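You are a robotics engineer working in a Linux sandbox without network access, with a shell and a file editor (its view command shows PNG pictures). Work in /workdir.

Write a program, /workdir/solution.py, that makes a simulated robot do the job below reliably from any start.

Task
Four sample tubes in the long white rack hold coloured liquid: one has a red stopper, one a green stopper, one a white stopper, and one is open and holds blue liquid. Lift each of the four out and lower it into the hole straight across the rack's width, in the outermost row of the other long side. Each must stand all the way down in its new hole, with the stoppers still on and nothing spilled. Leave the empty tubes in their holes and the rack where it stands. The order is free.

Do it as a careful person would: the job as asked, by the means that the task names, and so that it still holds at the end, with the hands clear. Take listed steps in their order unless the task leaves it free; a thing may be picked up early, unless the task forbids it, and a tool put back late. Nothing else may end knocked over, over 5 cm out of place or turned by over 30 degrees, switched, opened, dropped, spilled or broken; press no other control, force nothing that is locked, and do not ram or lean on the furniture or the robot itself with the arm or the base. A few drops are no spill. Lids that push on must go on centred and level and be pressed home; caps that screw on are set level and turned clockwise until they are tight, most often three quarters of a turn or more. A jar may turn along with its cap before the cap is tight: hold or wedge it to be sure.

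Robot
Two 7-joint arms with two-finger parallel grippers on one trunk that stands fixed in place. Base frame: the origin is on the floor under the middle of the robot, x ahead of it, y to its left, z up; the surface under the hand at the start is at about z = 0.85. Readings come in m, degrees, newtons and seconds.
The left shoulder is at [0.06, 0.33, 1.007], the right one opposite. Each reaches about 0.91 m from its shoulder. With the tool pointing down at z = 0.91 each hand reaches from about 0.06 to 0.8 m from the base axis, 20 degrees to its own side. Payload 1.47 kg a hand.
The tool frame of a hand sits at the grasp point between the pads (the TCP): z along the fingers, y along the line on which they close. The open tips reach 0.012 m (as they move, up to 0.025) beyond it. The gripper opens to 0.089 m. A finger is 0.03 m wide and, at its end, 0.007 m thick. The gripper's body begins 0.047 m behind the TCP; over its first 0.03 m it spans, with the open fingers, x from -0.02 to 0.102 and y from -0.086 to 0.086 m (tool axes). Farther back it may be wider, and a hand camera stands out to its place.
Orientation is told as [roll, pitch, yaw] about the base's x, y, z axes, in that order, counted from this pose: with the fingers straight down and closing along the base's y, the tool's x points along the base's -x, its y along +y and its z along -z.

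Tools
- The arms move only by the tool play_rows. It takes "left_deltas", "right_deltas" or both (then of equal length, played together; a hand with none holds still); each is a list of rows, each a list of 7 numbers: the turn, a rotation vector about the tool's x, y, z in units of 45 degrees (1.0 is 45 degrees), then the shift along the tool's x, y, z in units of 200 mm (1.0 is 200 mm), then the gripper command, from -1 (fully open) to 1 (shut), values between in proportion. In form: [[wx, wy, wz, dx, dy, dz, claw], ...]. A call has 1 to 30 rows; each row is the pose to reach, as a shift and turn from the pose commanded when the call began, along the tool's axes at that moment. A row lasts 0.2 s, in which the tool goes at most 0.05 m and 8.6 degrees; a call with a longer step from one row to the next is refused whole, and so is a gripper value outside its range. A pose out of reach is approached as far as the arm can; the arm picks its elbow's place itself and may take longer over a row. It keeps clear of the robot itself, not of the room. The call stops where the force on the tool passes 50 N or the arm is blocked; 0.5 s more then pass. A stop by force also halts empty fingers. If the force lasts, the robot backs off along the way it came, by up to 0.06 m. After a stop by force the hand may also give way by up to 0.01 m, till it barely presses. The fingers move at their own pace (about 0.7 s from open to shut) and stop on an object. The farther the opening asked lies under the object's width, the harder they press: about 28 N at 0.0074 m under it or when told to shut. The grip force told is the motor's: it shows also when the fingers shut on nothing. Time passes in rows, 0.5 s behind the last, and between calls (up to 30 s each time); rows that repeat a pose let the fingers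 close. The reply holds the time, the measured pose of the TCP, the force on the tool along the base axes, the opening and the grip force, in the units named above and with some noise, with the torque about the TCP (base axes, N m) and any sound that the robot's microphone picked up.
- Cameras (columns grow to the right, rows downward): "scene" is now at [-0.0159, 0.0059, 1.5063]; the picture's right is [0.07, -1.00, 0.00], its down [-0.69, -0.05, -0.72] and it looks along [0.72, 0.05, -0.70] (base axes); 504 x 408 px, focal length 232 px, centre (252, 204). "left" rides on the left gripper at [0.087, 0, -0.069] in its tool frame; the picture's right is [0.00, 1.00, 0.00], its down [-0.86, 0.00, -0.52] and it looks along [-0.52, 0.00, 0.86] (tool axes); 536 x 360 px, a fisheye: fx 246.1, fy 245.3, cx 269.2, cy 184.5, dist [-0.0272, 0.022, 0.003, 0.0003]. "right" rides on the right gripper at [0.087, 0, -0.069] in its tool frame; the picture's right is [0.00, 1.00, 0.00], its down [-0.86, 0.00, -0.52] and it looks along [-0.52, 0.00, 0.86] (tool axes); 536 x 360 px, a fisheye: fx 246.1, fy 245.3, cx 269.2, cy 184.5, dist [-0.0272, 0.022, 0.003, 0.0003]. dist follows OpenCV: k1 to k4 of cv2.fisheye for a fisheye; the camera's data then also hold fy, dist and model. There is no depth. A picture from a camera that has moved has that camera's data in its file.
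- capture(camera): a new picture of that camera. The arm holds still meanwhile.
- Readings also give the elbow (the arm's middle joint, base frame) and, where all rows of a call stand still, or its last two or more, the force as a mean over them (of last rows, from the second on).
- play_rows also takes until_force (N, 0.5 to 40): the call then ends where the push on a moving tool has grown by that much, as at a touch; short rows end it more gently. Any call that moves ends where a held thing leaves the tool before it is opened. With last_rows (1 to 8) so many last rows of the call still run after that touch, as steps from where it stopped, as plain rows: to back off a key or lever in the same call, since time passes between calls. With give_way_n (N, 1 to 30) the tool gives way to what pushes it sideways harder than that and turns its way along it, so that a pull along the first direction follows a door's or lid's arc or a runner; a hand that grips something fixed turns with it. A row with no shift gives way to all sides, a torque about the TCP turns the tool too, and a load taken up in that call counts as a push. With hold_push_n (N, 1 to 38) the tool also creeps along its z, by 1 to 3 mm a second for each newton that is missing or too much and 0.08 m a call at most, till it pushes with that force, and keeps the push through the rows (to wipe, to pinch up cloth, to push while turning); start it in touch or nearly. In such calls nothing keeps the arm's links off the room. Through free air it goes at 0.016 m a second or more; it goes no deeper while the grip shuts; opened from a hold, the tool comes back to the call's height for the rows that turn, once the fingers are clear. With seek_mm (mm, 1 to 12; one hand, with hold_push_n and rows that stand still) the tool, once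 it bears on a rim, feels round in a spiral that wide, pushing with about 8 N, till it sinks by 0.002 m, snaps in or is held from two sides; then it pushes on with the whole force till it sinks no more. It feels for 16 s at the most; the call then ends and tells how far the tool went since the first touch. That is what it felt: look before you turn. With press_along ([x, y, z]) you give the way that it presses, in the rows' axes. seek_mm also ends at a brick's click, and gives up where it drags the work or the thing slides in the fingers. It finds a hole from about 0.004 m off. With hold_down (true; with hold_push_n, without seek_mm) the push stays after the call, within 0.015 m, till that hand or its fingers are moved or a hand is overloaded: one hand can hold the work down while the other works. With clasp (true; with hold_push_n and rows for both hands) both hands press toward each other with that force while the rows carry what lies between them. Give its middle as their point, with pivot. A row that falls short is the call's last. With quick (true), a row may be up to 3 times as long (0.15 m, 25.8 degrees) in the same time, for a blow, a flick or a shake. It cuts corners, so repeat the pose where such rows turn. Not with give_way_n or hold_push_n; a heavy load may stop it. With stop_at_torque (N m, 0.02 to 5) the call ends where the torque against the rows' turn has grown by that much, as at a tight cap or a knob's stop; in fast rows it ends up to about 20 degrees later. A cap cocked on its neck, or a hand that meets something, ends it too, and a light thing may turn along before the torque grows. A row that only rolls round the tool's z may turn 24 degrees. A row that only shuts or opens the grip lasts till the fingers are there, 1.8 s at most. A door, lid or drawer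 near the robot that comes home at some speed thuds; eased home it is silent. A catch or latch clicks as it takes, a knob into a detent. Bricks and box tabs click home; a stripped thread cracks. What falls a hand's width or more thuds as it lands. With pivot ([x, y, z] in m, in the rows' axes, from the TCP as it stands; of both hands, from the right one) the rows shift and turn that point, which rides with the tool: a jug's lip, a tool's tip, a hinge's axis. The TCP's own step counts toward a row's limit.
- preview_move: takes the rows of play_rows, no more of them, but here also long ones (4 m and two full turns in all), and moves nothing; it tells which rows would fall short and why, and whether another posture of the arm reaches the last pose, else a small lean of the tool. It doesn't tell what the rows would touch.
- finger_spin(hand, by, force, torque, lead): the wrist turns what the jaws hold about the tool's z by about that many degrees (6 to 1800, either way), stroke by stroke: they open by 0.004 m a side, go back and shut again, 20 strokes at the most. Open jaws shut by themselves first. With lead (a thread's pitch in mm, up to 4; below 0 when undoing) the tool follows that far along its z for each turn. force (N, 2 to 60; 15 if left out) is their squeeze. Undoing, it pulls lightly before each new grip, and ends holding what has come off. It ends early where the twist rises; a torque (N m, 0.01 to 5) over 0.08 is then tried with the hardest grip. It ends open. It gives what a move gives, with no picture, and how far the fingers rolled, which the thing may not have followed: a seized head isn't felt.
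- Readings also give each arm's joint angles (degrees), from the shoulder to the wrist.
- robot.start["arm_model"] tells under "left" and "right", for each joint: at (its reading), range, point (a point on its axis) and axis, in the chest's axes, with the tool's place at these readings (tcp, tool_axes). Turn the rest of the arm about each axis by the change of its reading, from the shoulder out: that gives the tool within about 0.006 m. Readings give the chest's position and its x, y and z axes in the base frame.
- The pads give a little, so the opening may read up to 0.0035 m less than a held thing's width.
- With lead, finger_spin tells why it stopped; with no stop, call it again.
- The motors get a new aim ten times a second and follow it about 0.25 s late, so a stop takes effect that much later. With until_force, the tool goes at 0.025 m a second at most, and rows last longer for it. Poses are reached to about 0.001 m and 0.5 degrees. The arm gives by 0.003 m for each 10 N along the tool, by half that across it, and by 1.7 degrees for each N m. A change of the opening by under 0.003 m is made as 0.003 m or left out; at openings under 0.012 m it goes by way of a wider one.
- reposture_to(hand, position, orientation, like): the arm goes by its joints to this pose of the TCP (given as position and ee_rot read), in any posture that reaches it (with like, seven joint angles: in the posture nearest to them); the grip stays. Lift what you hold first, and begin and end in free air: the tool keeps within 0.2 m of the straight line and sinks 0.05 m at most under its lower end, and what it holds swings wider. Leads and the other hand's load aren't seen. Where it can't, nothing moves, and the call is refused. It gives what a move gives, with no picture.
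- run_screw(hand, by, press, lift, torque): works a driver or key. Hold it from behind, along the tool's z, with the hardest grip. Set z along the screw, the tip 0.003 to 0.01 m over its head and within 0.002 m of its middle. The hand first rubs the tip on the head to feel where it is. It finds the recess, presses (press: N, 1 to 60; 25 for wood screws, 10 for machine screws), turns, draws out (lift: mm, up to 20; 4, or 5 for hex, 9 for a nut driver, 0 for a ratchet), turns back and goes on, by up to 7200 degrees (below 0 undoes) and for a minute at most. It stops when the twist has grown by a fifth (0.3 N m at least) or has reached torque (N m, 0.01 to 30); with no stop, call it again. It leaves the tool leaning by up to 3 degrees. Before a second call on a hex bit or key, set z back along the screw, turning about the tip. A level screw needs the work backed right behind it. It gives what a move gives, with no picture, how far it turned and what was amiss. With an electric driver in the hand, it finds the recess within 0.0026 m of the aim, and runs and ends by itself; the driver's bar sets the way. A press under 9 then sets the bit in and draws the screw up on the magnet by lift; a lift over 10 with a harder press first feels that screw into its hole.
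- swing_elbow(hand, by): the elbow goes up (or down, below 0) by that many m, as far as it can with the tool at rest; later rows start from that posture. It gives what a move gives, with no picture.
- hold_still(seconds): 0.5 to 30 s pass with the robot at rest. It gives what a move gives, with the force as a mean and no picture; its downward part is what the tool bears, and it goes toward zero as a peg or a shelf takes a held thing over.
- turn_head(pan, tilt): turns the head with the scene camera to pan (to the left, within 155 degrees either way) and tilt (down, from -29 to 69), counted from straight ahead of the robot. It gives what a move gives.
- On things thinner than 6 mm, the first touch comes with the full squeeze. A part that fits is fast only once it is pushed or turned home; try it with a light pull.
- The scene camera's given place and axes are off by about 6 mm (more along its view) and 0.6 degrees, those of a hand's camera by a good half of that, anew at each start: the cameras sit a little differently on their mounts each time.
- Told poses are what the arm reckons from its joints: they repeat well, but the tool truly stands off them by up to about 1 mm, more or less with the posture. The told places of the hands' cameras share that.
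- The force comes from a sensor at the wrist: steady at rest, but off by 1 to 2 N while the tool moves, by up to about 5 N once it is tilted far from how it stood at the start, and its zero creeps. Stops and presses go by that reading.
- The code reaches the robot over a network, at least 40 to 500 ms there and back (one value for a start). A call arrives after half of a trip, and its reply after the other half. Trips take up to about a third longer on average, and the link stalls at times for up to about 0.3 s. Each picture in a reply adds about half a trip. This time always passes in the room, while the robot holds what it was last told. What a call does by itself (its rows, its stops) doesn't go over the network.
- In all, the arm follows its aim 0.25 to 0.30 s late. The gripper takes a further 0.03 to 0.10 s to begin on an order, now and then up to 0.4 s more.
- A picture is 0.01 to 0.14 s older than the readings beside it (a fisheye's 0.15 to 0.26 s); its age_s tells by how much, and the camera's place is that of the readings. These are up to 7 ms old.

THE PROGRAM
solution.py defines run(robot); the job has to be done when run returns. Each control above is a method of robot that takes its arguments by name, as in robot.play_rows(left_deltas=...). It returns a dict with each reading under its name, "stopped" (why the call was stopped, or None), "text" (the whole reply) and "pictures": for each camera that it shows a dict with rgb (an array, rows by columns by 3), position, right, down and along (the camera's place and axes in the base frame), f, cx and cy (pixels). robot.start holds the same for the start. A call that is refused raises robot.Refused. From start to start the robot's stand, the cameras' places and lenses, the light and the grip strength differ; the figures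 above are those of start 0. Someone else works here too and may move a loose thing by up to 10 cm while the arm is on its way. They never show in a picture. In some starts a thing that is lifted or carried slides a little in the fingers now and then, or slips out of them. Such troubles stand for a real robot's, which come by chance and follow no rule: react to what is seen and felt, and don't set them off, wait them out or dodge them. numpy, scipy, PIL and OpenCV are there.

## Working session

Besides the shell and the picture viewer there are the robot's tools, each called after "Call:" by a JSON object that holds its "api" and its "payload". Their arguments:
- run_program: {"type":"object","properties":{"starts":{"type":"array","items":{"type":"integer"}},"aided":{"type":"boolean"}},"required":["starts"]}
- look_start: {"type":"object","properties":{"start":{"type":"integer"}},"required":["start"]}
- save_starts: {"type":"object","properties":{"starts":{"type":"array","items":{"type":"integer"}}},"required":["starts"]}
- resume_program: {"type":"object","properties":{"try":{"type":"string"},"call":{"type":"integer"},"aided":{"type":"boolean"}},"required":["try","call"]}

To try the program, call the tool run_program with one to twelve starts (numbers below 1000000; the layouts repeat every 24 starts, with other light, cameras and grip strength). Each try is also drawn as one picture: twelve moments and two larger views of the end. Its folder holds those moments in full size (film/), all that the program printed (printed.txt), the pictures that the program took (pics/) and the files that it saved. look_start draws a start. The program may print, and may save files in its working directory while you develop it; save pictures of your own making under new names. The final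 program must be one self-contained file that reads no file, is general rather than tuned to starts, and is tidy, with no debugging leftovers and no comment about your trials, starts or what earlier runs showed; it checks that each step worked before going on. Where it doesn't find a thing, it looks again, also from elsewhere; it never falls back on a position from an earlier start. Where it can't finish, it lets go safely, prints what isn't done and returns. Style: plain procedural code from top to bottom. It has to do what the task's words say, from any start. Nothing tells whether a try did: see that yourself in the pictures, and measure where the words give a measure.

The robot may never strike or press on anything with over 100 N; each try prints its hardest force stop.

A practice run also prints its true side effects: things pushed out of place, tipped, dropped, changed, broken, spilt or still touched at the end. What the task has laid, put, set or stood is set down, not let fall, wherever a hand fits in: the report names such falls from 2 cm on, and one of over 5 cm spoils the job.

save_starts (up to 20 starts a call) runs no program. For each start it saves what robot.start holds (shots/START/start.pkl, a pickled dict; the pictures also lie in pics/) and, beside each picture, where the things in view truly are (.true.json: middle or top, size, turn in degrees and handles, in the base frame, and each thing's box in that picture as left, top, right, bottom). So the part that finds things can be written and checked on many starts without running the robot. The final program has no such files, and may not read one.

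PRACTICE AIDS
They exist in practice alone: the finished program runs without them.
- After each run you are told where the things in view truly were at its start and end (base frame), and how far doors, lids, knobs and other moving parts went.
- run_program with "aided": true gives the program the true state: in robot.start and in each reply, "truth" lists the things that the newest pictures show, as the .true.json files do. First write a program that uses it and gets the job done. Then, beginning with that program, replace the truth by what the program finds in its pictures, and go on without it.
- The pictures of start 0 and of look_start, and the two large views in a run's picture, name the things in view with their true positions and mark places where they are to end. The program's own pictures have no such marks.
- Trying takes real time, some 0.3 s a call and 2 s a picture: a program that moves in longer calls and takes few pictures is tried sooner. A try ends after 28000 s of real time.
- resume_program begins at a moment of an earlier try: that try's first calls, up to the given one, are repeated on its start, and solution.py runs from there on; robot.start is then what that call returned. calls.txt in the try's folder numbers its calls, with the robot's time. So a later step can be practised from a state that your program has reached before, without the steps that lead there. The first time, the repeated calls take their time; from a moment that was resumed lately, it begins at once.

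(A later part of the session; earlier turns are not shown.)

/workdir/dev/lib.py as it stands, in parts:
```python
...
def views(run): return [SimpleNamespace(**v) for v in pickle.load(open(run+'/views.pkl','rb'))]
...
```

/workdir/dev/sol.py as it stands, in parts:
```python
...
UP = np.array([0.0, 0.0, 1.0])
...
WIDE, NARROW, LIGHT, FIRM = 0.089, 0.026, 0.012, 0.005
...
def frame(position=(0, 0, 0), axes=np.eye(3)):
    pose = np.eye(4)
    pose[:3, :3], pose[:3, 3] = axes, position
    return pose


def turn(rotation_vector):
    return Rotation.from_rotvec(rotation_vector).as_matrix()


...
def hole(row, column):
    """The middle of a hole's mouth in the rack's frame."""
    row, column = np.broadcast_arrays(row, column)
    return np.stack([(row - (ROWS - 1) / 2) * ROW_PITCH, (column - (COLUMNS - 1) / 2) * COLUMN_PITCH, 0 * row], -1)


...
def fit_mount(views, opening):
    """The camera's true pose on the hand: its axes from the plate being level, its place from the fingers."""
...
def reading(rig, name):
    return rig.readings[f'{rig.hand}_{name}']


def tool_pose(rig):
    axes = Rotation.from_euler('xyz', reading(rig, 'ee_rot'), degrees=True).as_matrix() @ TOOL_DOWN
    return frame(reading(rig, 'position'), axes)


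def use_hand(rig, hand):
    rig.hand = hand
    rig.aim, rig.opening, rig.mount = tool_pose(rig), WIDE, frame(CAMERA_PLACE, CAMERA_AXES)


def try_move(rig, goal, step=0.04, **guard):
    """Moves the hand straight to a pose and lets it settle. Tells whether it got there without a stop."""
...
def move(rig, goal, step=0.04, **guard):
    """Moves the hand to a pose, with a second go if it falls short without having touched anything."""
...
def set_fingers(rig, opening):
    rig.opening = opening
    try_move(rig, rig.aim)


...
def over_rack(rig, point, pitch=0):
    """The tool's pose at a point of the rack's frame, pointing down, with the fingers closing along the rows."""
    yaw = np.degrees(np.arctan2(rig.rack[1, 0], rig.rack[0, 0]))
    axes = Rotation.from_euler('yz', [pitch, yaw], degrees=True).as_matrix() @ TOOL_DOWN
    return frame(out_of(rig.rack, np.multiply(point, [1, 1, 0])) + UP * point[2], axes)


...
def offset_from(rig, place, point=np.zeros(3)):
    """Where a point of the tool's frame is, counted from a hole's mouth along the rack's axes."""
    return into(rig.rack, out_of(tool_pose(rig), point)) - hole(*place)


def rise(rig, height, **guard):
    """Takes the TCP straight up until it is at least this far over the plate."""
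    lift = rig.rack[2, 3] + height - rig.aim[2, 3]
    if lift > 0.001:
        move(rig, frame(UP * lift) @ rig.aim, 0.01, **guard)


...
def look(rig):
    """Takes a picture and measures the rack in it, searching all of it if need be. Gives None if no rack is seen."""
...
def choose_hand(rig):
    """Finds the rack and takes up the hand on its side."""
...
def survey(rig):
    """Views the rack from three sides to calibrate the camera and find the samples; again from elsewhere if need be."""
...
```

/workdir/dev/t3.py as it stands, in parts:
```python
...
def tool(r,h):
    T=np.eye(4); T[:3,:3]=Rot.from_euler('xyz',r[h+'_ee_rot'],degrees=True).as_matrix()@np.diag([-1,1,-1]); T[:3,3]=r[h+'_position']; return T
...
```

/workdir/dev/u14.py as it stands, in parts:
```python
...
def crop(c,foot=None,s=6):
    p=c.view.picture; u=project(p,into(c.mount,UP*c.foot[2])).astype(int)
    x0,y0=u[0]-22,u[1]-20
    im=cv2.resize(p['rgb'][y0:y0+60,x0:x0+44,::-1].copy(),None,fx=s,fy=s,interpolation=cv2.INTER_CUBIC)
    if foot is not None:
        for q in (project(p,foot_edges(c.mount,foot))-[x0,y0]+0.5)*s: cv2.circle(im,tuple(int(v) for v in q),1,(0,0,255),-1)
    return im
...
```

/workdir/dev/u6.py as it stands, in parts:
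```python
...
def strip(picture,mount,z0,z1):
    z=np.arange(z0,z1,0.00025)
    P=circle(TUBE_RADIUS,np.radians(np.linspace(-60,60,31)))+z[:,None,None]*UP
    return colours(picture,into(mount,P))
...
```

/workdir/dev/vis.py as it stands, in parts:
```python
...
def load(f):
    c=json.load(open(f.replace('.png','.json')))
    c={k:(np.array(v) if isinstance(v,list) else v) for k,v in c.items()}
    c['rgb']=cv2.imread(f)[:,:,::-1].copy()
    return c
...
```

View /workdir/runs/023_start117/film.png

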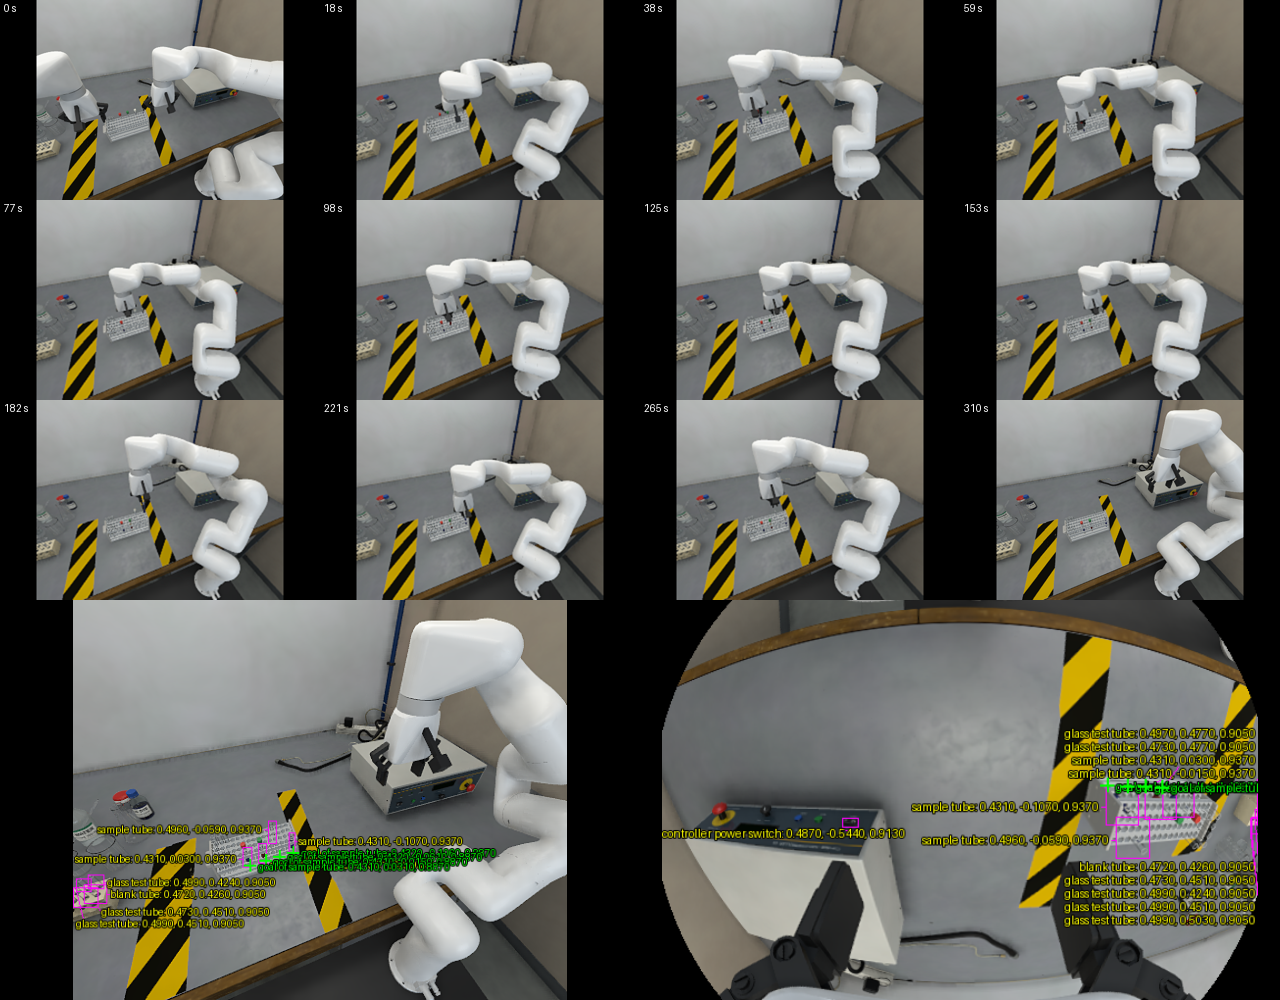

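```bash
cd /workdir; cat > dev/exp6.py <<'E'

def _run(robot):
    rig = SimpleNamespace(robot=robot, readings=robot.start, rack=None, stopper_off=False)
    use_hand(rig,'right'); rig.opening=LIGHT
    r=try_move(rig,frame(UP*0.1305)@rig.aim,0.01,until_force=4)
    print(r,rig.readings['text'])
    robot.capture(camera='right')
E
cat dev/sol.py dev/tail.py dev/exp6.py > solution.py
python3 - <<'E'
from PIL import Image
import glob,json
d='runs/023_start117/pics/'
W=Image.new('RGB',(1500,1000))
for k,n in enumerate(['052','056','059','066','071','074']):
    im=Image.open(d+n+'_right.png').crop((186,110,352,220)).resize((500,333),Image.LANCZOS)
    W.paste(im,(k%3*500,k//3*333))
W.crop((0,0,1500,666)).save('dev/a117.png')
E
ls runs/023_start117/pics | tr '\n' ' ' | cut -c1-100; head -c 600 runs/023_start117/pics/066_right.json
```

```text
000_left.json 000_left.png 000_right.json 000_right.png 000_scene.json 000_scene.png 001_left.json 0
{"position": [0.3443, -0.0146, 1.0547], "right": [-0.0063, 1.0, -0.0053], "down": [0.8525, 0.0082, 0.5226], "along": [0.5227, -0.0012, -0.8525], "f": 246.1, "cx": 269.2, "cy": 184.5, "fy": 245.3, "dist": [-0.0272, 0.022, 0.003, 0.0003], "model": "fisheye", "age_s": 0.217}
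```

Call:
{"api": "resume_program", "payload": {"try": "023_start117", "call": 64, "aided": true}}

```text
start 117: the program ran to its end; ended at 134 s after 2 calls; force stops 0; side effects: sample/cap is still touched; picture: runs/024_start117/film.png
truly, at the start (base frame, m): sample tube middle [0.496, -0.107, 0.937], turned -90.0 degrees; white rack front row hole 15 top [0.432, -0.107, 0.887], turned -90.0 degrees; sample tube middle [0.496, -0.061, 0.937], turned -90.0 degrees; white rack front row hole 12 top [0.432, -0.061, 0.887], turned -90.0 degrees; sample tube middle [0.496, -0.015, 0.937], turned -90.0 degrees; white rack front row hole 9 top [0.431, -0.016, 0.887], turned -90.0 degrees; sample tube middle [0.496, 0.031, 0.937], turned -90.0 degrees; white rack front row hole 6 top [0.431, 0.03, 0.887], turned -90.0 degrees; glass test tube middle [0.432, 0.106, 0.937], turned -90.0 degrees; glass test tube middle [0.432, 0.091, 0.937], turned -90.0 degrees; glass test tube middle [0.432, 0.076, 0.937], turned -90.0 degrees; tube stopper middle [0.496, 0.031, 0.989], turned -90.0 degrees; glass test tube middle [0.453, 0.106, 0.937], turned -90.0 degrees; glass test tube middle [0.475, 0.106, 0.937], turned -90.0 degrees; tube stopper middle [0.496, -0.06, 0.989], turned -90.0 degrees; glass test tube middle [0.497, 0.106, 0.937], turned -90.0 degrees
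truly, at the end (base frame, m): sample tube middle [0.496, -0.107, 0.937], turned -90.0 degrees; white rack front row hole 15 top [0.432, -0.107, 0.887], turned -90.0 degrees; sample tube middle [0.496, -0.062, 1.068], turned -90.0 degrees; white rack front row hole 12 top [0.432, -0.061, 0.887], turned -90.0 degrees; sample tube middle [0.431, -0.016, 0.937], turned -90.0 degrees; white rack front row hole 9 top [0.431, -0.016, 0.887], turned -90.0 degrees; sample tube middle [0.432, 0.03, 0.937], turned -90.0 degrees; white rack front row hole 6 top [0.431, 0.03, 0.887], turned -90.0 degrees; tube stopper middle [0.496, -0.062, 1.12], turned -90.0 degrees; tube stopper middle [0.43, -0.017, 0.989], turned -90.0 degrees; tube stopper middle [0.431, 0.029, 0.989], turned -90.0 degrees; glass test tube middle [0.497, 0.076, 0.937], turned -90.0 degrees; white test tube rack middle [0.464, 0.009, 0.908], turned -90.0 degrees; glass test tube middle [0.432, 0.076, 0.937], turned -90.0 degrees; glass test tube middle [0.497, 0.091, 0.937], turned -90.0 degrees; glass test tube middle [0.432, 0.091, 0.937], turned -90.0 degrees
True t: 133.8
left_position: [0.3298, 0.3599, 1.1997]
left_ee_rot: [0.1, 0.0, 0.0]
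left_force: [-0.5, 0.1, -0.1]
left_mean force: [-0.45, 0.22, -0.18]
left_ft_torque: [-0.01, -0.08, 0.01]
left_width: 0.0889
left_grasp_force: 0.0
left_joint angles: [57.4, -44.5, -30.3, 105.8, -22.6, 112.9, -154.4]
left_elbow: [-0.011, 0.4901, 1.2482]
right_position: [0.4967, -0.0625, 1.1168]
right_ee_rot: [-0.2, -0.2, 0.3]
right_force: [0.3, -0.2, -0.5]
right_mean force: [0.3, -0.17, -0.38]
right_ft_torque: [0.04, 0.03, -0.01]
right_width: 0.0136
right_grasp_force: 3.9
right_joint angles: [-30.3, 37.5, 94.4, 80.2, -38.3, 100.4, -123.2]
right_elbow: [0.238, -0.373, 1.2419]
right joints allow a turn about the tool's z of: [320.0, -60.0]
chest position: [-0.0, 0.0, 1.0071]
chest axes: [[1.0, 0.0, 0.0], [0.0, 1.0, 0.0], [0.0, 0.0, 1.0]]
head pan, tilt: [-20.2, 41.6]
```

```bash
cd /workdir; cat > dev/exp7.py <<'E'

def _run(robot):
    print(robot.start['text'][:900])
    r=robot.capture(camera='right')
    for t in r['truth']:
        if 'sample' in str(t) or 'stopper' in str(t): print(t)
E
cat dev/sol.py dev/tail.py dev/exp7.py > solution.py; ls runs/024_start117 runs/023_start117/film; cat runs/024_start117/calls.txt | tail -3
```

```text
runs/023_start117/film:
00_0s.png
01_18s.png
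02_38s.png
03_59s.png
04_77s.png
05_98s.png
06_125s.png
07_153s.png
08_182s.png
09_221s.png
10_265s.png
11_310s.png

runs/024_start117:
calls.txt
film
film.png
log.txt
pics
printed.txt
solution.py
views.pkl
64 127.4 s capture
65 133.8 s play_rows
66 134.0 s capture
```

Call:
{"api": "resume_program", "payload": {"try": "023_start117", "call": 65, "aided": true}}

```text
start 117: the program ran to its end; ended at 134 s after 1 calls; force stops 0; side effects: sample/cap is still touched; picture: runs/025_start117/film.png
truly, at the start (base frame, m): sample tube middle [0.496, -0.107, 0.937], turned -90.0 degrees; white rack front row hole 15 top [0.432, -0.107, 0.887], turned -90.0 degrees; sample tube middle [0.496, -0.061, 0.937], turned -90.0 degrees; white rack front row hole 12 top [0.432, -0.061, 0.887], turned -90.0 degrees; sample tube middle [0.496, -0.015, 0.937], turned -90.0 degrees; white rack front row hole 9 top [0.431, -0.016, 0.887], turned -90.0 degrees; sample tube middle [0.496, 0.031, 0.937], turned -90.0 degrees; white rack front row hole 6 top [0.431, 0.03, 0.887], turned -90.0 degrees; glass test tube middle [0.432, 0.106, 0.937], turned -90.0 degrees; glass test tube middle [0.432, 0.091, 0.937], turned -90.0 degrees; glass test tube middle [0.432, 0.076, 0.937], turned -90.0 degrees; tube stopper middle [0.496, 0.031, 0.989], turned -90.0 degrees; glass test tube middle [0.453, 0.106, 0.937], turned -90.0 degrees; glass test tube middle [0.475, 0.106, 0.937], turned -90.0 degrees; tube stopper middle [0.496, -0.06, 0.989], turned -90.0 degrees; glass test tube middle [0.497, 0.106, 0.937], turned -90.0 degrees
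truly, at the end (base frame, m): sample tube middle [0.496, -0.107, 0.937], turned -90.0 degrees; white rack front row hole 15 top [0.432, -0.107, 0.887], turned -90.0 degrees; sample tube middle [0.496, -0.061, 0.937], turned -90.0 degrees; white rack front row hole 12 top [0.432, -0.061, 0.887], turned -90.0 degrees; sample tube middle [0.431, -0.016, 0.937], turned -90.0 degrees; white rack front row hole 9 top [0.431, -0.016, 0.887], turned -90.0 degrees; sample tube middle [0.431, 0.029, 0.937], turned -90.0 degrees; white rack front row hole 6 top [0.431, 0.03, 0.887], turned -90.0 degrees; tube stopper middle [0.496, -0.062, 1.119], turned -90.0 degrees; tube stopper middle [0.43, -0.017, 0.989], turned -90.0 degrees; tube stopper middle [0.431, 0.029, 0.989], turned -90.0 degrees; glass test tube middle [0.497, 0.076, 0.937], turned -90.0 degrees; white test tube rack middle [0.464, 0.009, 0.908], turned -90.0 degrees; glass test tube middle [0.432, 0.076, 0.937], turned -90.0 degrees; glass test tube middle [0.497, 0.091, 0.937], turned -90.0 degrees; glass test tube middle [0.432, 0.091, 0.937], turned -90.0 degrees
t: 133.9
left_position: [0.3298, 0.36, 1.2]
left_ee_rot: [0.1, 0.0, 0.0]
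left_force: [-0.5, 0.1, -0.2]
left_mean force: [-0.34, 0.12, -0.36]
left_ft_torque: [-0.01, -0.08, 0.01]
left_width: 0.0889
left_grasp_force: 0.0
left_joint angles: [57.4, -44.5, -30.3, 105.8, -22.6, 112.9, -154.4]
left_elbow: [-0.0109, 0.4898, 1.2481]
right_position: [0.4967, -0.0619, 1.1169]
right_ee_rot: [-0.2, -0.2, 0.3]
right_force: [0.1, -0.2, -0.2]
right_mean force: [0.04, -0.28, -0.33]
right_ft_torque: [0.04, 0.01, -0.01]
right_width: 0.0136
right_grasp_force: 3.5
right_joint angles: [-30.2, 37.5, 94.3, 80.2, -38.3, 100.4, -123.1]
right_elbow: [0.2379, -0.373, 1.242]
right joints allow a turn about the tool's z of: [320.0, -60.0]
chest position: [-0.0, 0.0, 1.0071]
chest axes: [[1.0, 0.0, 0.0], [0.0, 1.0, 0.0], [0.0, 0.0, 1.0]]
head pan, tilt: [-20.2, 41.6]
heard: pop
{'name': 'sample tube', 'centre': [0.496, -0.107, 0.937], 'size': [0.012, 0.012, 0.1], 'yaw': -90.0, 'tilt': 1, 'foot_top_z': [0.887, 0.988]}
{'name': 'sample tube', 'centre': [0.496, -0.061, 0.937], 'size': [0.012, 0.012, 0.1], 'yaw': -90.0, 'tilt': 2, 'foot_top_z': [0.887, 0.988]}
{'name': 'sample tube', 'centre': [0.431, -0.016, 0.937], 'size': [0.012, 0.012, 0.1], 'yaw': -90.0, 'tilt': 2, 'foot_top_z': [0.887, 0.988]}
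{'name': 'sample tube', 'centre': [0.431, 0.029, 0.937], 'size': [0.012, 0.012, 0.1], 'yaw': -90.0, 'tilt': 1, 'foot_top_z': [0.887, 0.988]}
{'name': 'tube stopper', 'centre': [0.496, -0.062, 1.12], 'size': [0.014, 0.014, 0.019], 'yaw': -90.0, 'tilt': 0, 'foot_top_z': [1.11, 1.129]}
{'name': 'tube stopper', 'centre': [0.43, -0.017, 0.989], 'size': [0.014, 0.014, 0.019], 'yaw': -90.0, 'tilt': 2, 'foot_top_z': [0.98, 0.999]}
{'name': 'tube stopper', 'centre': [0.431, 0.029, 0.989], 'size': [0.014, 0.014, 0.019], 'yaw': -90.0, 'tilt': 1, 'foot_top_z': [0.98, 0.999]}
```

```bash
cd /workdir; cat > dev/u20.py <<'E'
import pickle,sys,re
sys.path.insert(0,'dev')
import numpy as np
from sol import *
V=[SimpleNamespace(**v) for v in pickle.load(open('runs/023_start117/views.pkl','rb'))]
L=[l for l in open('runs/023_start117/log.txt') if l.startswith('   look')]
for k,(v,l) in enumerate(zip(V,L)):
    if 20<k<30: print(k,v.tool[:3,3],l.strip())
mount=fit_mount(V[20:23],0.0889)
E
python3 dev/u20.py; ls /workdir/runs/023_start117 -a; ls -a /workdir /workdir/runs | head -50
```

```text
21 [ 0.4523 -0.0513  1.0518] look [463.76  -1.14 951.94] [-0.03  0.18  0.18]
22 [ 0.4968 -0.0622  1.0421] look [464.09  -1.   952.36] [ 0.01 -0.01  0.16]
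23 [ 0.4964 -0.0619  0.9865] look [463.79  -0.97 952.32] [-0.01 -0.04  0.17]
24 [ 0.4964 -0.0619  0.9865] look [463.77  -1.01 952.22] [-0.01  0.    0.17]
25 [ 0.4968 -0.062   1.1286] look [464.44  -1.05 951.84] [-0.06  0.07  0.16]
26 [ 0.4978 -0.06    0.989 ] look [463.91  -0.08 952.35] [ 0.04 -0.02  0.25]
27 [4.7430e-01 1.0000e-04 1.0823e+00] look [464.42  -0.37 952.16] [-0.   -0.14  0.26]
28 [0.4521 0.0495 1.0517] look [464.48  -0.28 951.68] [ 0.02 -0.    0.31]
29 [ 0.4525 -0.0502  1.0518] look [464.    -0.15 952.18] [0.02 0.1  0.22]
.
..
calls.txt
film
film.png
log.txt
pics
printed.txt
solution.py
views.pkl
/workdir:
.
..
dev
pics
runs
shots
solution.py
start0
view

/workdir/runs:
.
..
002_start1
004_start0
005_start0
006_start0
006_start1
006_start2
006_start3
006_start4
006_start5
007_start2
008_start10
008_start11
008_start12
008_start13
008_start6
008_start7
008_start8
008_start9
009_start100
010_start100
011_start101
011_start102
011_start103
011_start104
011_start105
011_start106
011_start107
011_start108
012_start109
012_start110
012_start111
012_start112
013_start2
014_start0
015_start0
015_start1
```

```bash
cd /workdir; cat > dev/exp6.py <<'E'

def _run(robot):
    parts=[*(np.arange(14)+1)/14,1,1]
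    rows=[[0,0,0,0,0,-0.13014*p/0.2,1-2*LIGHT/WIDE] for p in parts]
    r=robot.play_rows(right_deltas=rows,until_force=0.5)
    print(r['t'],r['right_position'],r['right_force'],r['right_ft_torque'],r['right_grasp_force'],r['stopped'],r.get('heard'))
    r=robot.capture(camera='right')
    for t in r['truth']:
        if ('sample' in str(t) or 'stopper' in str(t)) and abs(t['centre'][1]+0.061)<0.01: print(t)
E
cat dev/sol.py dev/tail.py dev/exp6.py > solution.py
```

```text
(no output)
```

Call:
{"api": "resume_program", "payload": {"try": "023_start117", "call": 64, "aided": true}}

```text
start 117: the program ran to its end; ended at 129 s after 2 calls; force stops 0; side effects: sample/cap is still touched; picture: runs/026_start117/film.png
truly, at the start (base frame, m): sample tube middle [0.496, -0.107, 0.937], turned -90.0 degrees; white rack front row hole 15 top [0.432, -0.107, 0.887], turned -90.0 degrees; sample tube middle [0.496, -0.061, 0.937], turned -90.0 degrees; white rack front row hole 12 top [0.432, -0.061, 0.887], turned -90.0 degrees; sample tube middle [0.496, -0.015, 0.937], turned -90.0 degrees; white rack front row hole 9 top [0.431, -0.016, 0.887], turned -90.0 degrees; sample tube middle [0.496, 0.031, 0.937], turned -90.0 degrees; white rack front row hole 6 top [0.431, 0.03, 0.887], turned -90.0 degrees; glass test tube middle [0.432, 0.106, 0.937], turned -90.0 degrees; glass test tube middle [0.432, 0.091, 0.937], turned -90.0 degrees; glass test tube middle [0.432, 0.076, 0.937], turned -90.0 degrees; tube stopper middle [0.496, 0.031, 0.989], turned -90.0 degrees; glass test tube middle [0.453, 0.106, 0.937], turned -90.0 degrees; glass test tube middle [0.475, 0.106, 0.937], turned -90.0 degrees; tube stopper middle [0.496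, -0.06, 0.989], turned -90.0 degrees; glass test tube middle [0.497, 0.106, 0.937], turned -90.0 degrees
truly, at the end (base frame, m): sample tube middle [0.496, -0.107, 0.937], turned -90.0 degrees; white rack front row hole 15 top [0.432, -0.107, 0.887], turned -90.0 degrees; sample tube middle [0.496, -0.061, 0.939], turned -90.0 degrees; white rack front row hole 12 top [0.432, -0.061, 0.887], turned -90.0 degrees; sample tube middle [0.431, -0.016, 0.937], turned -90.0 degrees; white rack front row hole 9 top [0.431, -0.016, 0.887], turned -90.0 degrees; sample tube middle [0.432, 0.03, 0.937], turned -90.0 degrees; white rack front row hole 6 top [0.431, 0.03, 0.887], turned -90.0 degrees; tube stopper middle [0.496, -0.062, 0.991], turned -90.0 degrees; tube stopper middle [0.43, -0.017, 0.989], turned -90.0 degrees; tube stopper middle [0.431, 0.029, 0.989], turned -90.0 degrees; white test tube rack middle [0.464, 0.009, 0.908], turned -90.0 degrees; glass test tube middle [0.497, 0.076, 0.937], turned -90.0 degrees; glass test tube middle [0.432, 0.076, 0.937], turned -90.0 degrees; glass test tube middle [0.497, 0.091, 0.937], turned -90.0 degrees; glass test tube middle [0.432, 0.091, 0.937], turned -90.0 degrees
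128.6 [0.4964, -0.062, 0.9877] [0.0, -0.3, -0.2] [0.05, 0.0, 0.0] 3.4 stopped in row 1 (right hand): the force on the tool changed by as much as was asked; the commanded pose now lies on the row's line, as far along as the tool got None
{'name': 'sample tube', 'centre': [0.496, -0.061, 0.939], 'size': [0.012, 0.012, 0.1], 'yaw': -90.0, 'tilt': 0, 'foot_top_z': [0.889, 0.989]}
{'name': 'tube stopper', 'centre': [0.496, -0.061, 0.991], 'size': [0.014, 0.014, 0.019], 'yaw': -90.0, 'tilt': 0, 'foot_top_z': [0.981, 1.0]}
```

```bash
cd /workdir; sed -i 's/until_force=0.5/until_force=1.5/' dev/exp6.py; cat dev/sol.py dev/tail.py dev/exp6.py > solution.py
```

```text
(no output)
```

Call:
{"api": "resume_program", "payload": {"try": "023_start117", "call": 64, "aided": true}}

```text
start 117: the program ran to its end; ended at 134 s after 2 calls; force stops 0; side effects: sample/cap is still touched; picture: runs/027_start117/film.png
truly, at the start (base frame, m): sample tube middle [0.496, -0.107, 0.937], turned -90.0 degrees; white rack front row hole 15 top [0.432, -0.107, 0.887], turned -90.0 degrees; sample tube middle [0.496, -0.061, 0.937], turned -90.0 degrees; white rack front row hole 12 top [0.432, -0.061, 0.887], turned -90.0 degrees; sample tube middle [0.496, -0.015, 0.937], turned -90.0 degrees; white rack front row hole 9 top [0.431, -0.016, 0.887], turned -90.0 degrees; sample tube middle [0.496, 0.031, 0.937], turned -90.0 degrees; white rack front row hole 6 top [0.431, 0.03, 0.887], turned -90.0 degrees; glass test tube middle [0.432, 0.106, 0.937], turned -90.0 degrees; glass test tube middle [0.432, 0.091, 0.937], turned -90.0 degrees; glass test tube middle [0.432, 0.076, 0.937], turned -90.0 degrees; tube stopper middle [0.496, 0.031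, 0.989], turned -90.0 degrees; glass test tube middle [0.453, 0.106, 0.937], turned -90.0 degrees; glass test tube middle [0.475, 0.106, 0.937], turned -90.0 degrees; tube stopper middle [0.496, -0.06, 0.989], turned -90.0 degrees; glass test tube middle [0.497, 0.106, 0.937], turned -90.0 degrees
truly, at the end (base frame, m): sample tube middle [0.496, -0.107, 0.937], turned -90.0 degrees; white rack front row hole 15 top [0.432, -0.107, 0.887], turned -90.0 degrees; sample tube middle [0.496, -0.061, 1.068], turned -90.0 degrees; white rack front row hole 12 top [0.432, -0.061, 0.887], turned -90.0 degrees; sample tube middle [0.431, -0.016, 0.937], turned -90.0 degrees; white rack front row hole 9 top [0.431, -0.016, 0.887], turned -90.0 degrees; sample tube middle [0.432, 0.03, 0.937], turned -90.0 degrees; white rack front row hole 6 top [0.431, 0.03, 0.887], turned -90.0 degrees; tube stopper middle [0.497, -0.061, 1.12], turned -90.0 degrees; tube stopper middle [0.43, -0.017, 0.989], turned -90.0 degrees; tube stopper middle [0.431, 0.029, 0.989], turned -90.0 degrees; glass test tube middle [0.497, 0.076, 0.937], turned -90.0 degrees; white test tube rack middle [0.464, 0.009, 0.908], turned -90.0 degrees; glass test tube middle [0.432, 0.076, 0.937], turned -90.0 degrees; glass test tube middle [0.497, 0.091, 0.937], turned -90.0 degrees; glass test tube middle [0.432, 0.091, 0.937], turned -90.0 degrees
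133.8 [0.4969, -0.062, 1.1169] [0.2, -0.2, -0.3] [0.03, 0.02, -0.01] 3.3 None None
{'name': 'sample tube', 'centre': [0.496, -0.061, 1.068], 'size': [0.012, 0.012, 0.1], 'yaw': -90.0, 'tilt': 0, 'foot_top_z': [1.018, 1.118]}
{'name': 'tube stopper', 'centre': [0.497, -0.061, 1.12], 'size': [0.014, 0.014, 0.019], 'yaw': -90.0, 'tilt': 0, 'foot_top_z': [1.11, 1.129]}
```

```bash
cd /workdir; cat > dev/exp8.py <<'E'

def _run(robot):
    rig = SimpleNamespace(robot=robot, readings=robot.start, rack=None, stopper_off=False)
    use_hand(rig,'right'); rig.opening=LIGHT
    base=rig.aim.copy(); rg=np.random.default_rng(1)
    for k in range(150):
        off=np.r_[rg.uniform(-1,1,2)*0.001*min(1,k/50),0]
        for h in (0.02,0.0005):
            r=try_move(rig,frame(UP*h+off)@base,0.01,until_force=4)
            if not r or rig.stopper_off: print(k,h,off*1e3,r,rig.stopper_off,tool_pose(rig)[:3,3]*1e3,reading(rig,'force'),rig.readings['stopped'])
            if rig.stopper_off: return
    print('no pop')
E
cat dev/sol.py dev/tail.py dev/exp8.py > solution.py
```

```text
(no output)
```

Call:
{"api": "resume_program", "payload": {"try": "023_start117", "call": 64, "aided": true}}

```text
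start 117: the program ran to its end; ended at 299 s after 91 calls; force stops 0; side effects: sample/cap is still touched; picture: runs/028_start117/film.png
truly, at the start (base frame, m): sample tube middle [0.496, -0.107, 0.937], turned -90.0 degrees; white rack front row hole 15 top [0.432, -0.107, 0.887], turned -90.0 degrees; sample tube middle [0.496, -0.061, 0.937], turned -90.0 degrees; white rack front row hole 12 top [0.432, -0.061, 0.887], turned -90.0 degrees; sample tube middle [0.496, -0.015, 0.937], turned -90.0 degrees; white rack front row hole 9 top [0.431, -0.016, 0.887], turned -90.0 degrees; sample tube middle [0.496, 0.031, 0.937], turned -90.0 degrees; white rack front row hole 6 top [0.431, 0.03, 0.887], turned -90.0 degrees; glass test tube middle [0.432, 0.106, 0.937], turned -90.0 degrees; glass test tube middle [0.432, 0.091, 0.937], turned -90.0 degrees; glass test tube middle [0.432, 0.076, 0.937], turned -90.0 degrees; tube stopper middle [0.496, 0.031, 0.989], turned -90.0 degrees; glass test tube middle [0.453, 0.106, 0.937], turned -90.0 degrees; glass test tube middle [0.475, 0.106, 0.937], turned -90.0 degrees; tube stopper middle [0.496, -0.06, 0.989], turned -90.0 degrees; glass test tube middle [0.497, 0.106, 0.937], turned -90.0 degrees
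truly, at the end (base frame, m): sample tube middle [0.496, -0.107, 0.937], turned -90.0 degrees; white rack front row hole 15 top [0.432, -0.107, 0.887], turned -90.0 degrees; sample tube middle [0.497, -0.062, 0.937], turned -92.0 degrees; white rack front row hole 12 top [0.432, -0.061, 0.887], turned -90.0 degrees; sample tube middle [0.431, -0.016, 0.937], turned -90.0 degrees; white rack front row hole 9 top [0.431, -0.016, 0.887], turned -90.0 degrees; sample tube middle [0.431, 0.029, 0.937], turned -90.0 degrees; white rack front row hole 6 top [0.431, 0.03, 0.887], turned -90.0 degrees; tube stopper middle [0.497, -0.063, 1.009], turned -90.0 degrees; tube stopper middle [0.43, -0.017, 0.989], turned -90.0 degrees; tube stopper middle [0.429, 0.029, 0.989], turned -90.0 degrees; white test tube rack middle [0.464, 0.009, 0.908], turned -90.0 degrees; glass test tube middle [0.497, 0.076, 0.937], turned -90.0 degrees; glass test tube middle [0.432, 0.076, 0.937], turned -90.0 degrees; glass test tube middle [0.497, 0.091, 0.937], turned -90.0 degrees; glass test tube middle [0.432, 0.091, 0.937], turned -90.0 degrees
298.5 heard: pop
45 0.02 [ 0.34 -0.58  0.  ] True True [ 496.6  -63.1 1006.3] [0.1, -0.1, -0.3] None
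```

```bash
cd /workdir; cat dev/exp3.py; tail -12 runs/028_start117/log.txt | cut -c1-150; grep -c . runs/028_start117/log.txt; awk '{print $5,$6,$7,$8}' runs/028_start117/log.txt | head -0; python3 - <<'E'
import re,numpy as np
R=[]
for l in open('/workdir/runs/028_start117/log.txt'):
    m=re.match(r'move (\S+) right \[(.*?)\] err \[(.*?)\] \[(.*?)\] F \[(.*?)\] w (\S+) (\S+)',l)
    R.append([*map(float,m[2].split()),*map(float,m[5].split(',')),float(m[6])*1e3,float(m[7])])
R=np.array(R); R=R[np.argsort(R[:,1])]
np.set_printoptions(precision=2,suppress=True)
print(R[:8]); print(R[-8:])
E
```

```text
_stand=stand
OFFS={9:(0,-4.5),6:(0,4.5),3:(-3.2,-3.2)}
def stand(rig,tube,place):
    d=OFFS.pop(place[1],None)
    if d is not None:
        lift(rig,tube,FOOT_CLEAR); line_up(rig,tube,place,FOOT_CLEAR); line_up(rig,tube,place,FOOT_NEAR)
        m=hole(*place)
        for h,s,f in DESCENT[:2]: try_move(rig,upright_at(rig,tube,m+UP*h),s,until_force=f)
        try_move(rig,upright_at(rig,tube,m-UP*0.03),0.002,until_force=2)
        for k in (1,2,3):
            try_move(rig,upright_at(rig,tube,m-UP*0.03+np.r_[d,0]*k/1e3),0.001)
            print('shove',k,rig.readings.get('heard'),rig.stopper_off,offset_from(rig,place,tube.foot)*1e3)
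            if rig.stopper_off: break
        check_hold(rig)
        move(rig,upright_at(rig,tube,m-UP*0.03),0.002)
    _stand(rig,tube,place)
_pso=press_stopper_on
def press_stopper_on(rig,tube):
    _tm=globals()['try_move']
    def tm(*a,**k):
        r=_tm(*a,**k); k and print('  p',k,r,tool_pose(rig)[:3,3]*1e3,reading(rig,'force'),reading(rig,'width'),[l[:300] for l in rig.readings['text'].split('\n') if 'heard' in l or 'touch' in l]); return r
    globals()['try_move']=tm
    try: _pso(rig,tube)
    finally: globals()['try_move']=_tm
    print('pressed; still off:',rig.stopper_off,find_slide(_V[-1].picture,rig.mount,tube),'seated z',(rig.rack[2,3]+tube.lip+TUBE_TOP)*1e3)
move 277.8 right [498.3 -60.4 987. ] err [ 1.19  1.   -0.1 ] [0. 0. 0.] F [0.27, -0.21, -0.13] w 0.0136 3.6 {'until_force': 4} True  J [-36.8, 43.7, 9
move 279.7 right [ 497.6  -61.4 1006.9] err [0.74 1.01 0.3 ] [ 0.1 -0.1  0. ] F [0.07, -0.07, -0.44] w 0.0136 2.8 {'until_force': 4} True  J [-36.8, 4
move 281.6 right [498.2 -61.4 987.2] err [1.34 1.01 0.1 ] [0. 0. 0.] F [0.04, -0.26, -0.09] w 0.0136 3.2 {'until_force': 4} True  J [-36.9, 44.5, 92.3
move 283.5 right [ 498.7  -61.2 1007. ] err [1.66 1.27 0.4 ] [ 0.  -0.1 -0. ] F [0.07, -0.19, -0.36] w 0.0136 3.4 {'until_force': 4} True  J [-36.6, 4
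move 285.4 right [496.7 -62.8 986.8] err [-0.34 -0.33 -0.3 ] [ 0.1 -0.1  0. ] F [0.41, 0.52, -0.14] w 0.0136 3.6 {'until_force': 4} True  J [-37.5, 44
move 287.2 right [ 496.6  -62.9 1006.3] err [-0.56 -0.17 -0.3 ] [ 0.2  0.4 -0. ] F [0.35, 0.11, -0.42] w 0.0136 3.0 {'until_force': 4} True  J [-37.2,
move 289.1 right [496.5 -62.6 986.9] err [-0.66  0.13 -0.2 ] [ 0.2  0.4 -0. ] F [0.14, 0.04, -0.11] w 0.0136 3.6 {'until_force': 4} True  J [-37.4, 44
move 291.0 right [ 496.5  -62.8 1006.3] err [-0.66 -0.22 -0.3 ] [ 0.2  0.4 -0. ] F [0.24, -0.15, -0.39] w 0.0136 3.2 {'until_force': 4} True  J [-37.2
move 292.8 right [496.6 -62.7 986.7] err [-0.56 -0.12 -0.4 ] [ 0.2  0.4 -0. ] F [0.33, 0.21, -0.06] w 0.0136 2.9 {'until_force': 4} True  J [-37.4, 43
move 294.7 right [ 496.3  -62.4 1006.4] err [-0.08 -0.08 -0.2 ] [ 0.2  0.4 -0. ] F [-0.26, -0.27, -0.48] w 0.0136 3.7 {'until_force': 4} True  J [-37.
move 296.6 right [496.3 -62.2 986.6] err [-0.08  0.12 -0.5 ] [ 0.2  0.4 -0. ] F [-0.1, -0.17, -0.26] w 0.0136 3.4 {'until_force': 4} True  J [-37.3, 4
move 298.5 right [ 496.6  -63.1 1006.3] err [-0.34 -0.52 -0.3 ] [ 0.2  0.4 -0. ] F [0.13, -0.05, -0.33] w 0.0136 2.9 {'until_force': 4} True  heard: p
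91
[[ 496.6   -63.1  1006.3     0.13   -0.05   -0.33   13.6     2.9 ]
 [ 496.6   -62.9  1006.3     0.35    0.11   -0.42   13.6     3.  ]
 [ 496.5   -62.8  1006.3     0.24   -0.15   -0.39   13.6     3.2 ]
 [ 496.7   -62.8   986.8     0.41    0.52   -0.14   13.6     3.6 ]
 [ 496.6   -62.7   986.7     0.33    0.21   -0.06   13.6     2.9 ]
 [ 496.5   -62.6   986.9     0.14    0.04   -0.11   13.6     3.6 ]
 [ 497.2   -62.5  1006.4     0.09    0.03   -0.28   13.6     3.4 ]
 [ 496.9   -62.4   987.      0.09   -0.2    -0.62   13.6     3.6 ]]
[[ 497.3   -61.   1006.6     0.2     0.     -0.56   13.6     3.9 ]
 [ 497.2   -60.9  1006.7     0.     -0.06   -0.25   13.6     3.6 ]
 [ 498.2   -60.9  1007.1     0.07   -0.19   -0.3    13.6     3.5 ]
 [ 497.1   -60.8   987.4     0.3     0.19    0.08   13.6     3.3 ]
 [ 497.4   -60.7   987.9     0.04    0.03   -0.16   13.6     3.5 ]
 [ 498.    -60.4   987.3    -0.25   -0.33   -0.08   13.6     3.4 ]
 [ 498.3   -60.4   987.      0.27   -0.21   -0.13   13.6     3.6 ]
 [ 498.    -60.3  1006.7    -0.02   -0.23   -0.16   13.6     3.6 ]]
```

```bash
cd /workdir; cp dev/sol.py dev/sol_v3.py; cat dev/ed.py; cat > dev/exp9.py <<'E'

def _run(robot):
    rig = SimpleNamespace(robot=robot, readings=robot.start, rack=None, stopper_off=False)
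    choose_hand(rig); P=survey(rig)
    hold=frame((-0.01225,0,0.01955),turn((0,np.radians(28),0))); H=np.linalg.inv(hold)
    def at(place,h,dx=0): return over_rack(rig,hole(*place)+[dx,0,h])@H
    def off(place): return offset_from(rig,place,hold[:3,3])*1e3
    # lowest corner, over an empty place
    for op in (0.026,0.013):
        rig.opening=op
        rise(rig,0.1); move(rig,at((2,4.5),0.09)); look(rig); move(rig,at((2,4.5),0.028),0.01,until_force=3); print('look',look(rig) is not None)
        r=try_move(rig,at((2,4.5),0.010),0.001,until_force=2); print('touch',op,r,off((2,4.5)),reading(rig,'force'))
        rise(rig,0.1)
    p=P['red-stoppered']; rig.opening=NARROW
    move(rig,at(p,0.09)); look(rig); move(rig,at(p,0.022),0.005,until_force=3); print('look',look(rig) is not None)
    for dx,h in [(-0.004,0.021),(-0.002,0.021),(0,0.021),(0.001,0.021),(0.002,0.021),(0.003,0.021),(0.004,0.021)]:
        move(rig,at(p,h,dx),0.005,until_force=3); set_fingers(rig,0.008); v=look(rig)
        print(dx,h,v is not None,off(p),reading(rig,'width'),reading(rig,'grasp_force'),reading(rig,'force'))
        set_fingers(rig,NARROW)
    rise(rig,0.1)
E
cat dev/sol.py dev/tail.py dev/exp9.py > solution.py
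```

```text
class Ed:
    def __init__(s,f='dev/sol.py'): s.f=f; s.t=open(f).read()
    def __call__(s,a,b):
        assert s.t.count(a)==1,(s.t.count(a),a)
        s.t=s.t.replace(a,b); open(s.f,'w').write(s.t)
    def between(s,a,b,new):
        i=s.t.index(a); j=s.t.index(b,i) if b else len(s.t)
        s.t=s.t[:i]+new+s.t[j:]; open(s.f,'w').write(s.t)
```

Call:
{"api": "run_program", "payload": {"starts": [0], "aided": true}}

```text
start 0: the program ran to its end; ended at 97 s after 56 calls; force stops 0; side effects: none; picture: runs/029_start0/film.png
truly, at the start (base frame, m): sample tube middle [0.496, -0.057, 0.937], turned -90.0 degrees; white rack front row hole 15 top [0.432, -0.057, 0.887], turned -90.0 degrees; sample tube middle [0.496, -0.011, 0.937], turned -90.0 degrees; white rack front row hole 12 top [0.432, -0.011, 0.887], turned -90.0 degrees; sample tube middle [0.496, 0.035, 0.937], turned -90.0 degrees; white rack front row hole 9 top [0.431, 0.034, 0.887], turned -90.0 degrees; sample tube middle [0.496, 0.081, 0.937], turned -90.0 degrees; white rack front row hole 6 top [0.431, 0.08, 0.887], turned -90.0 degrees; tube stopper middle [0.496, 0.081, 0.989], turned -90.0 degrees; glass test tube middle [0.432, 0.156, 0.937], turned -90.0 degrees; glass test tube middle [0.453, 0.156, 0.937], turned -90.0 degrees; glass test tube middle [0.432, 0.141, 0.937], turned -90.0 degrees; glass test tube middle [0.475, 0.156, 0.937], turned -90.0 degrees; glass test tube middle [0.432, 0.126, 0.937], turned -90.0 degrees; glass test tube middle [0.497, 0.156, 0.937], turned -90.0 degrees; glass test tube middle [0.497, 0.141, 0.937], turned -90.0 degrees
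truly, at the end (base frame, m): sample tube middle [0.496, -0.057, 0.937], turned -90.0 degrees; white rack front row hole 15 top [0.432, -0.057, 0.887], turned -90.0 degrees; sample tube middle [0.496, -0.011, 0.937], turned -90.0 degrees; white rack front row hole 12 top [0.432, -0.011, 0.887], turned -90.0 degrees; sample tube middle [0.496, 0.035, 0.937], turned -90.0 degrees; white rack front row hole 9 top [0.432, 0.034, 0.887], turned -90.0 degrees; sample tube middle [0.497, 0.08, 0.937], turned -90.0 degrees; white rack front row hole 6 top [0.431, 0.08, 0.887], turned -90.0 degrees; tube stopper middle [0.498, 0.08, 0.989], turned -90.0 degrees; tube stopper middle [0.497, 0.036, 0.989], turned -90.0 degrees; tube stopper middle [0.496, -0.01, 0.989], turned -90.0 degrees; glass test tube middle [0.497, 0.126, 0.937], turned -90.0 degrees; glass test tube middle [0.497, 0.141, 0.937], turned -90.0 degrees; glass test tube middle [0.432, 0.126, 0.937], turned -90.0 degrees; glass test tube middle [0.475, 0.157, 0.937], turned -90.0 degrees; glass test tube middle [0.432, 0.141, 0.937], turned -90.0 degrees
look True
touch 0.026 False [-0.01 -0.14 17.92] [1.0, -0.4, 0.2]
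look True
touch 0.013 False [ 0.17 -0.17 13.96] [0.8, -0.5, -0.1]
look True
-0.004 0.021 True [-3.76  0.54 21.07] 0.0125 12.0 [0.9, -0.5, -0.1]
-0.002 0.021 True [-1.58 -0.27 21.05] 0.0125 11.8 [1.0, -0.3, 0.1]
0 0.021 True [ 0.39 -0.14 21.03] 0.0125 12.1 [0.9, -0.4, 0.2]
0.001 0.021 True [ 1.49 -0.08 21.01] 0.0125 12.0 [0.8, -0.2, -0.2]
0.002 0.021 True [ 1.48 -0.08 21.01] 0.0125 12.6 [1.0, -0.3, 0.0]
0.003 0.021 True [ 3.39  0.05 20.99] 0.0125 12.3 [1.1, -0.6, 0.0]
0.004 0.021 True [ 4.37  0.08 20.97] 0.0128 13.7 [0.8, -0.5, 0.1]
```

```bash
cd /workdir; ls runs/029_start0/pics | grep png | tr '\n' ' '; python3 - <<'E'
from PIL import Image
import glob
fs=sorted(glob.glob('runs/029_start0/pics/*_left.png'))
W=Image.new('RGB',(1608,720))
for k,f in enumerate([fs[-9],fs[-5]]):
    im=Image.open(f); W.paste(im,(0,k*360))
W.paste(Image.open(fs[-5]).crop((180,110,360,230)).resize((1072,720),Image.LANCZOS),(536,0))
W.save('dev/a29.png')
E
grep look runs/029_start0/log.txt
```

```text
000_left.png 000_right.png 000_scene.png 001_left.png 008_left.png 010_left.png 013_left.png 016_left.png 019_left.png 024_left.png 027_left.png 032_left.png 035_left.png 038_left.png 043_left.png 048_left.png 053_left.png 058_left.png 063_left.png 068_left.png    look [467.72  49.09 947.88] [0.42 0.08 0.43]
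   look [467.04  48.97 948.32] [ 0.27 -0.28  0.42]
   look [468.6   48.72 949.74] [ 0.19 -0.22  0.51]
   look [468.3   49.02 950.2 ] [ 0.2  -0.11  0.47]
   look [463.91  49.37 952.88] [-0.09  0.    0.28]
   look [463.76  49.59 952.85] [-0.08  0.02  0.27]
   look [464.15  49.7  952.8 ] [-0.02  0.09  0.32]
   look [463.67  49.4  952.99] [-0.01  0.02  0.32]
   look [464.32  49.55 952.49] [-0.01 -0.04  0.38]
   look [464.27  49.74 952.71] [ 0.01 -0.02  0.39]
   look [464.13  49.57 952.87] [ 0.01 -0.03  0.39]
   look [464.13  49.47 952.89] [ 0.01 -0.01  0.38]
   look [464.36  49.62 952.91] [ 0.01 -0.01  0.39]
   look [463.98  49.65 952.83] [ 0.   -0.03  0.39]
   look [463.98  49.64 952.82] [ 0.01 -0.03  0.39]
   look [464.15  49.42 952.76] [0.01 0.01 0.38]
   look [464.09  49.57 952.67] [ 0.   -0.02  0.39]
```

View /workdir/dev/a29.png

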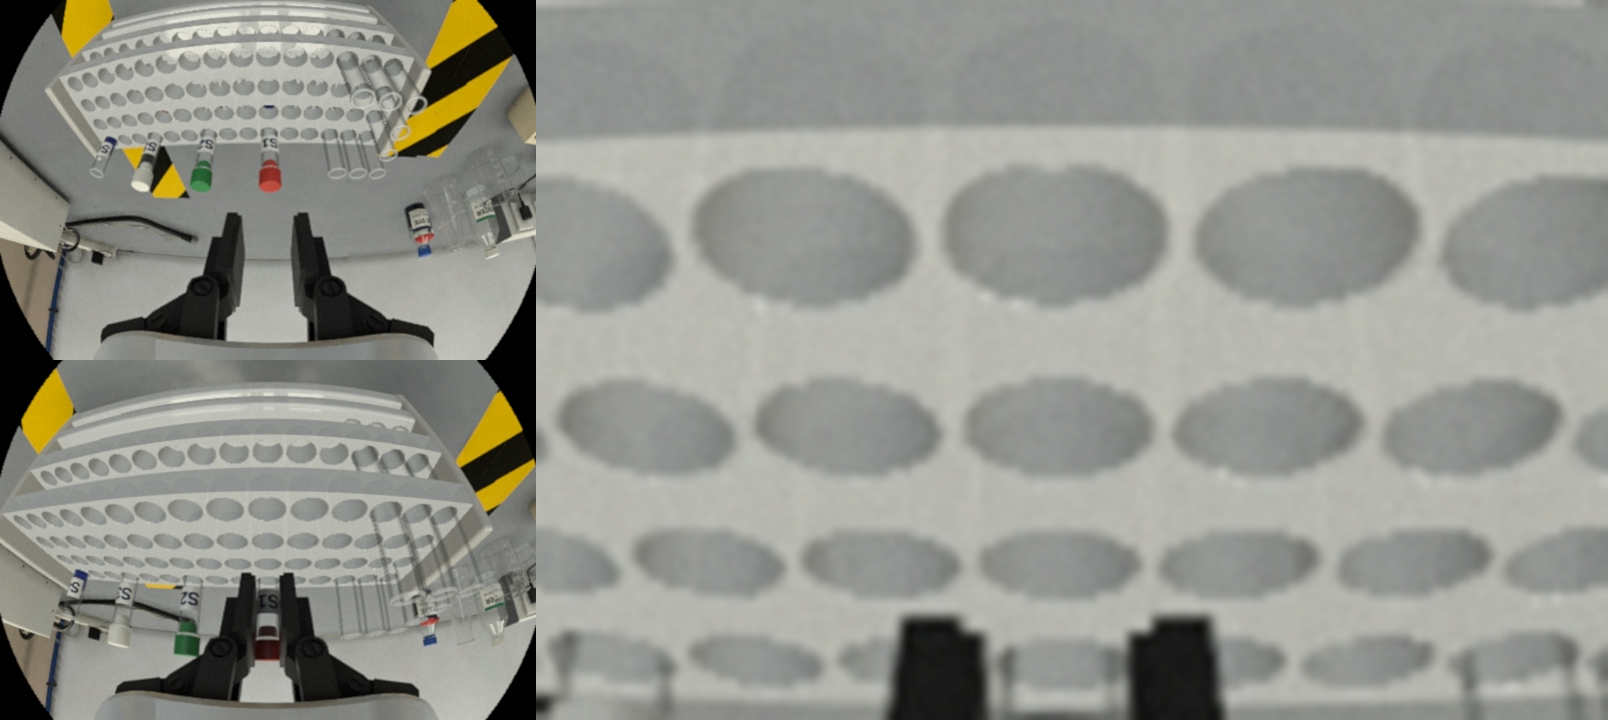

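```bash
cd /workdir; python3 - <<'E'
from PIL import Image
import glob
fs=sorted(glob.glob('runs/029_start0/pics/*_left.png'))
W=Image.new('RGB',(1440,600))
for k,f in enumerate([fs[-8],fs[-7],fs[-5],fs[-1]]):
    im=Image.open(f).crop((238,205,298,305)).resize((360,600),Image.LANCZOS).point(lambda v:255*(v/255)**0.6); W.paste(im,(k*360,0))
W.save('dev/a29.png')
E
ls runs/029_start0/film; python3 - <<'E'
import json
j=json.load(open('/workdir/shots/'+sorted(__import__('os').listdir('/workdir/shots'))[0]+'/pics/000_scene.true.json'))
for t in (j if isinstance(j,list) else j.get('things',j)):
    if 'rack' in str(t) and 'hole' not in str(t): print(t)
E
```

```text
00_0s.png
01_7s.png
02_18s.png
03_27s.png
04_40s.png
05_47s.png
06_60s.png
07_66s.png
08_77s.png
09_82s.png
10_94s.png
11_97s.png
```

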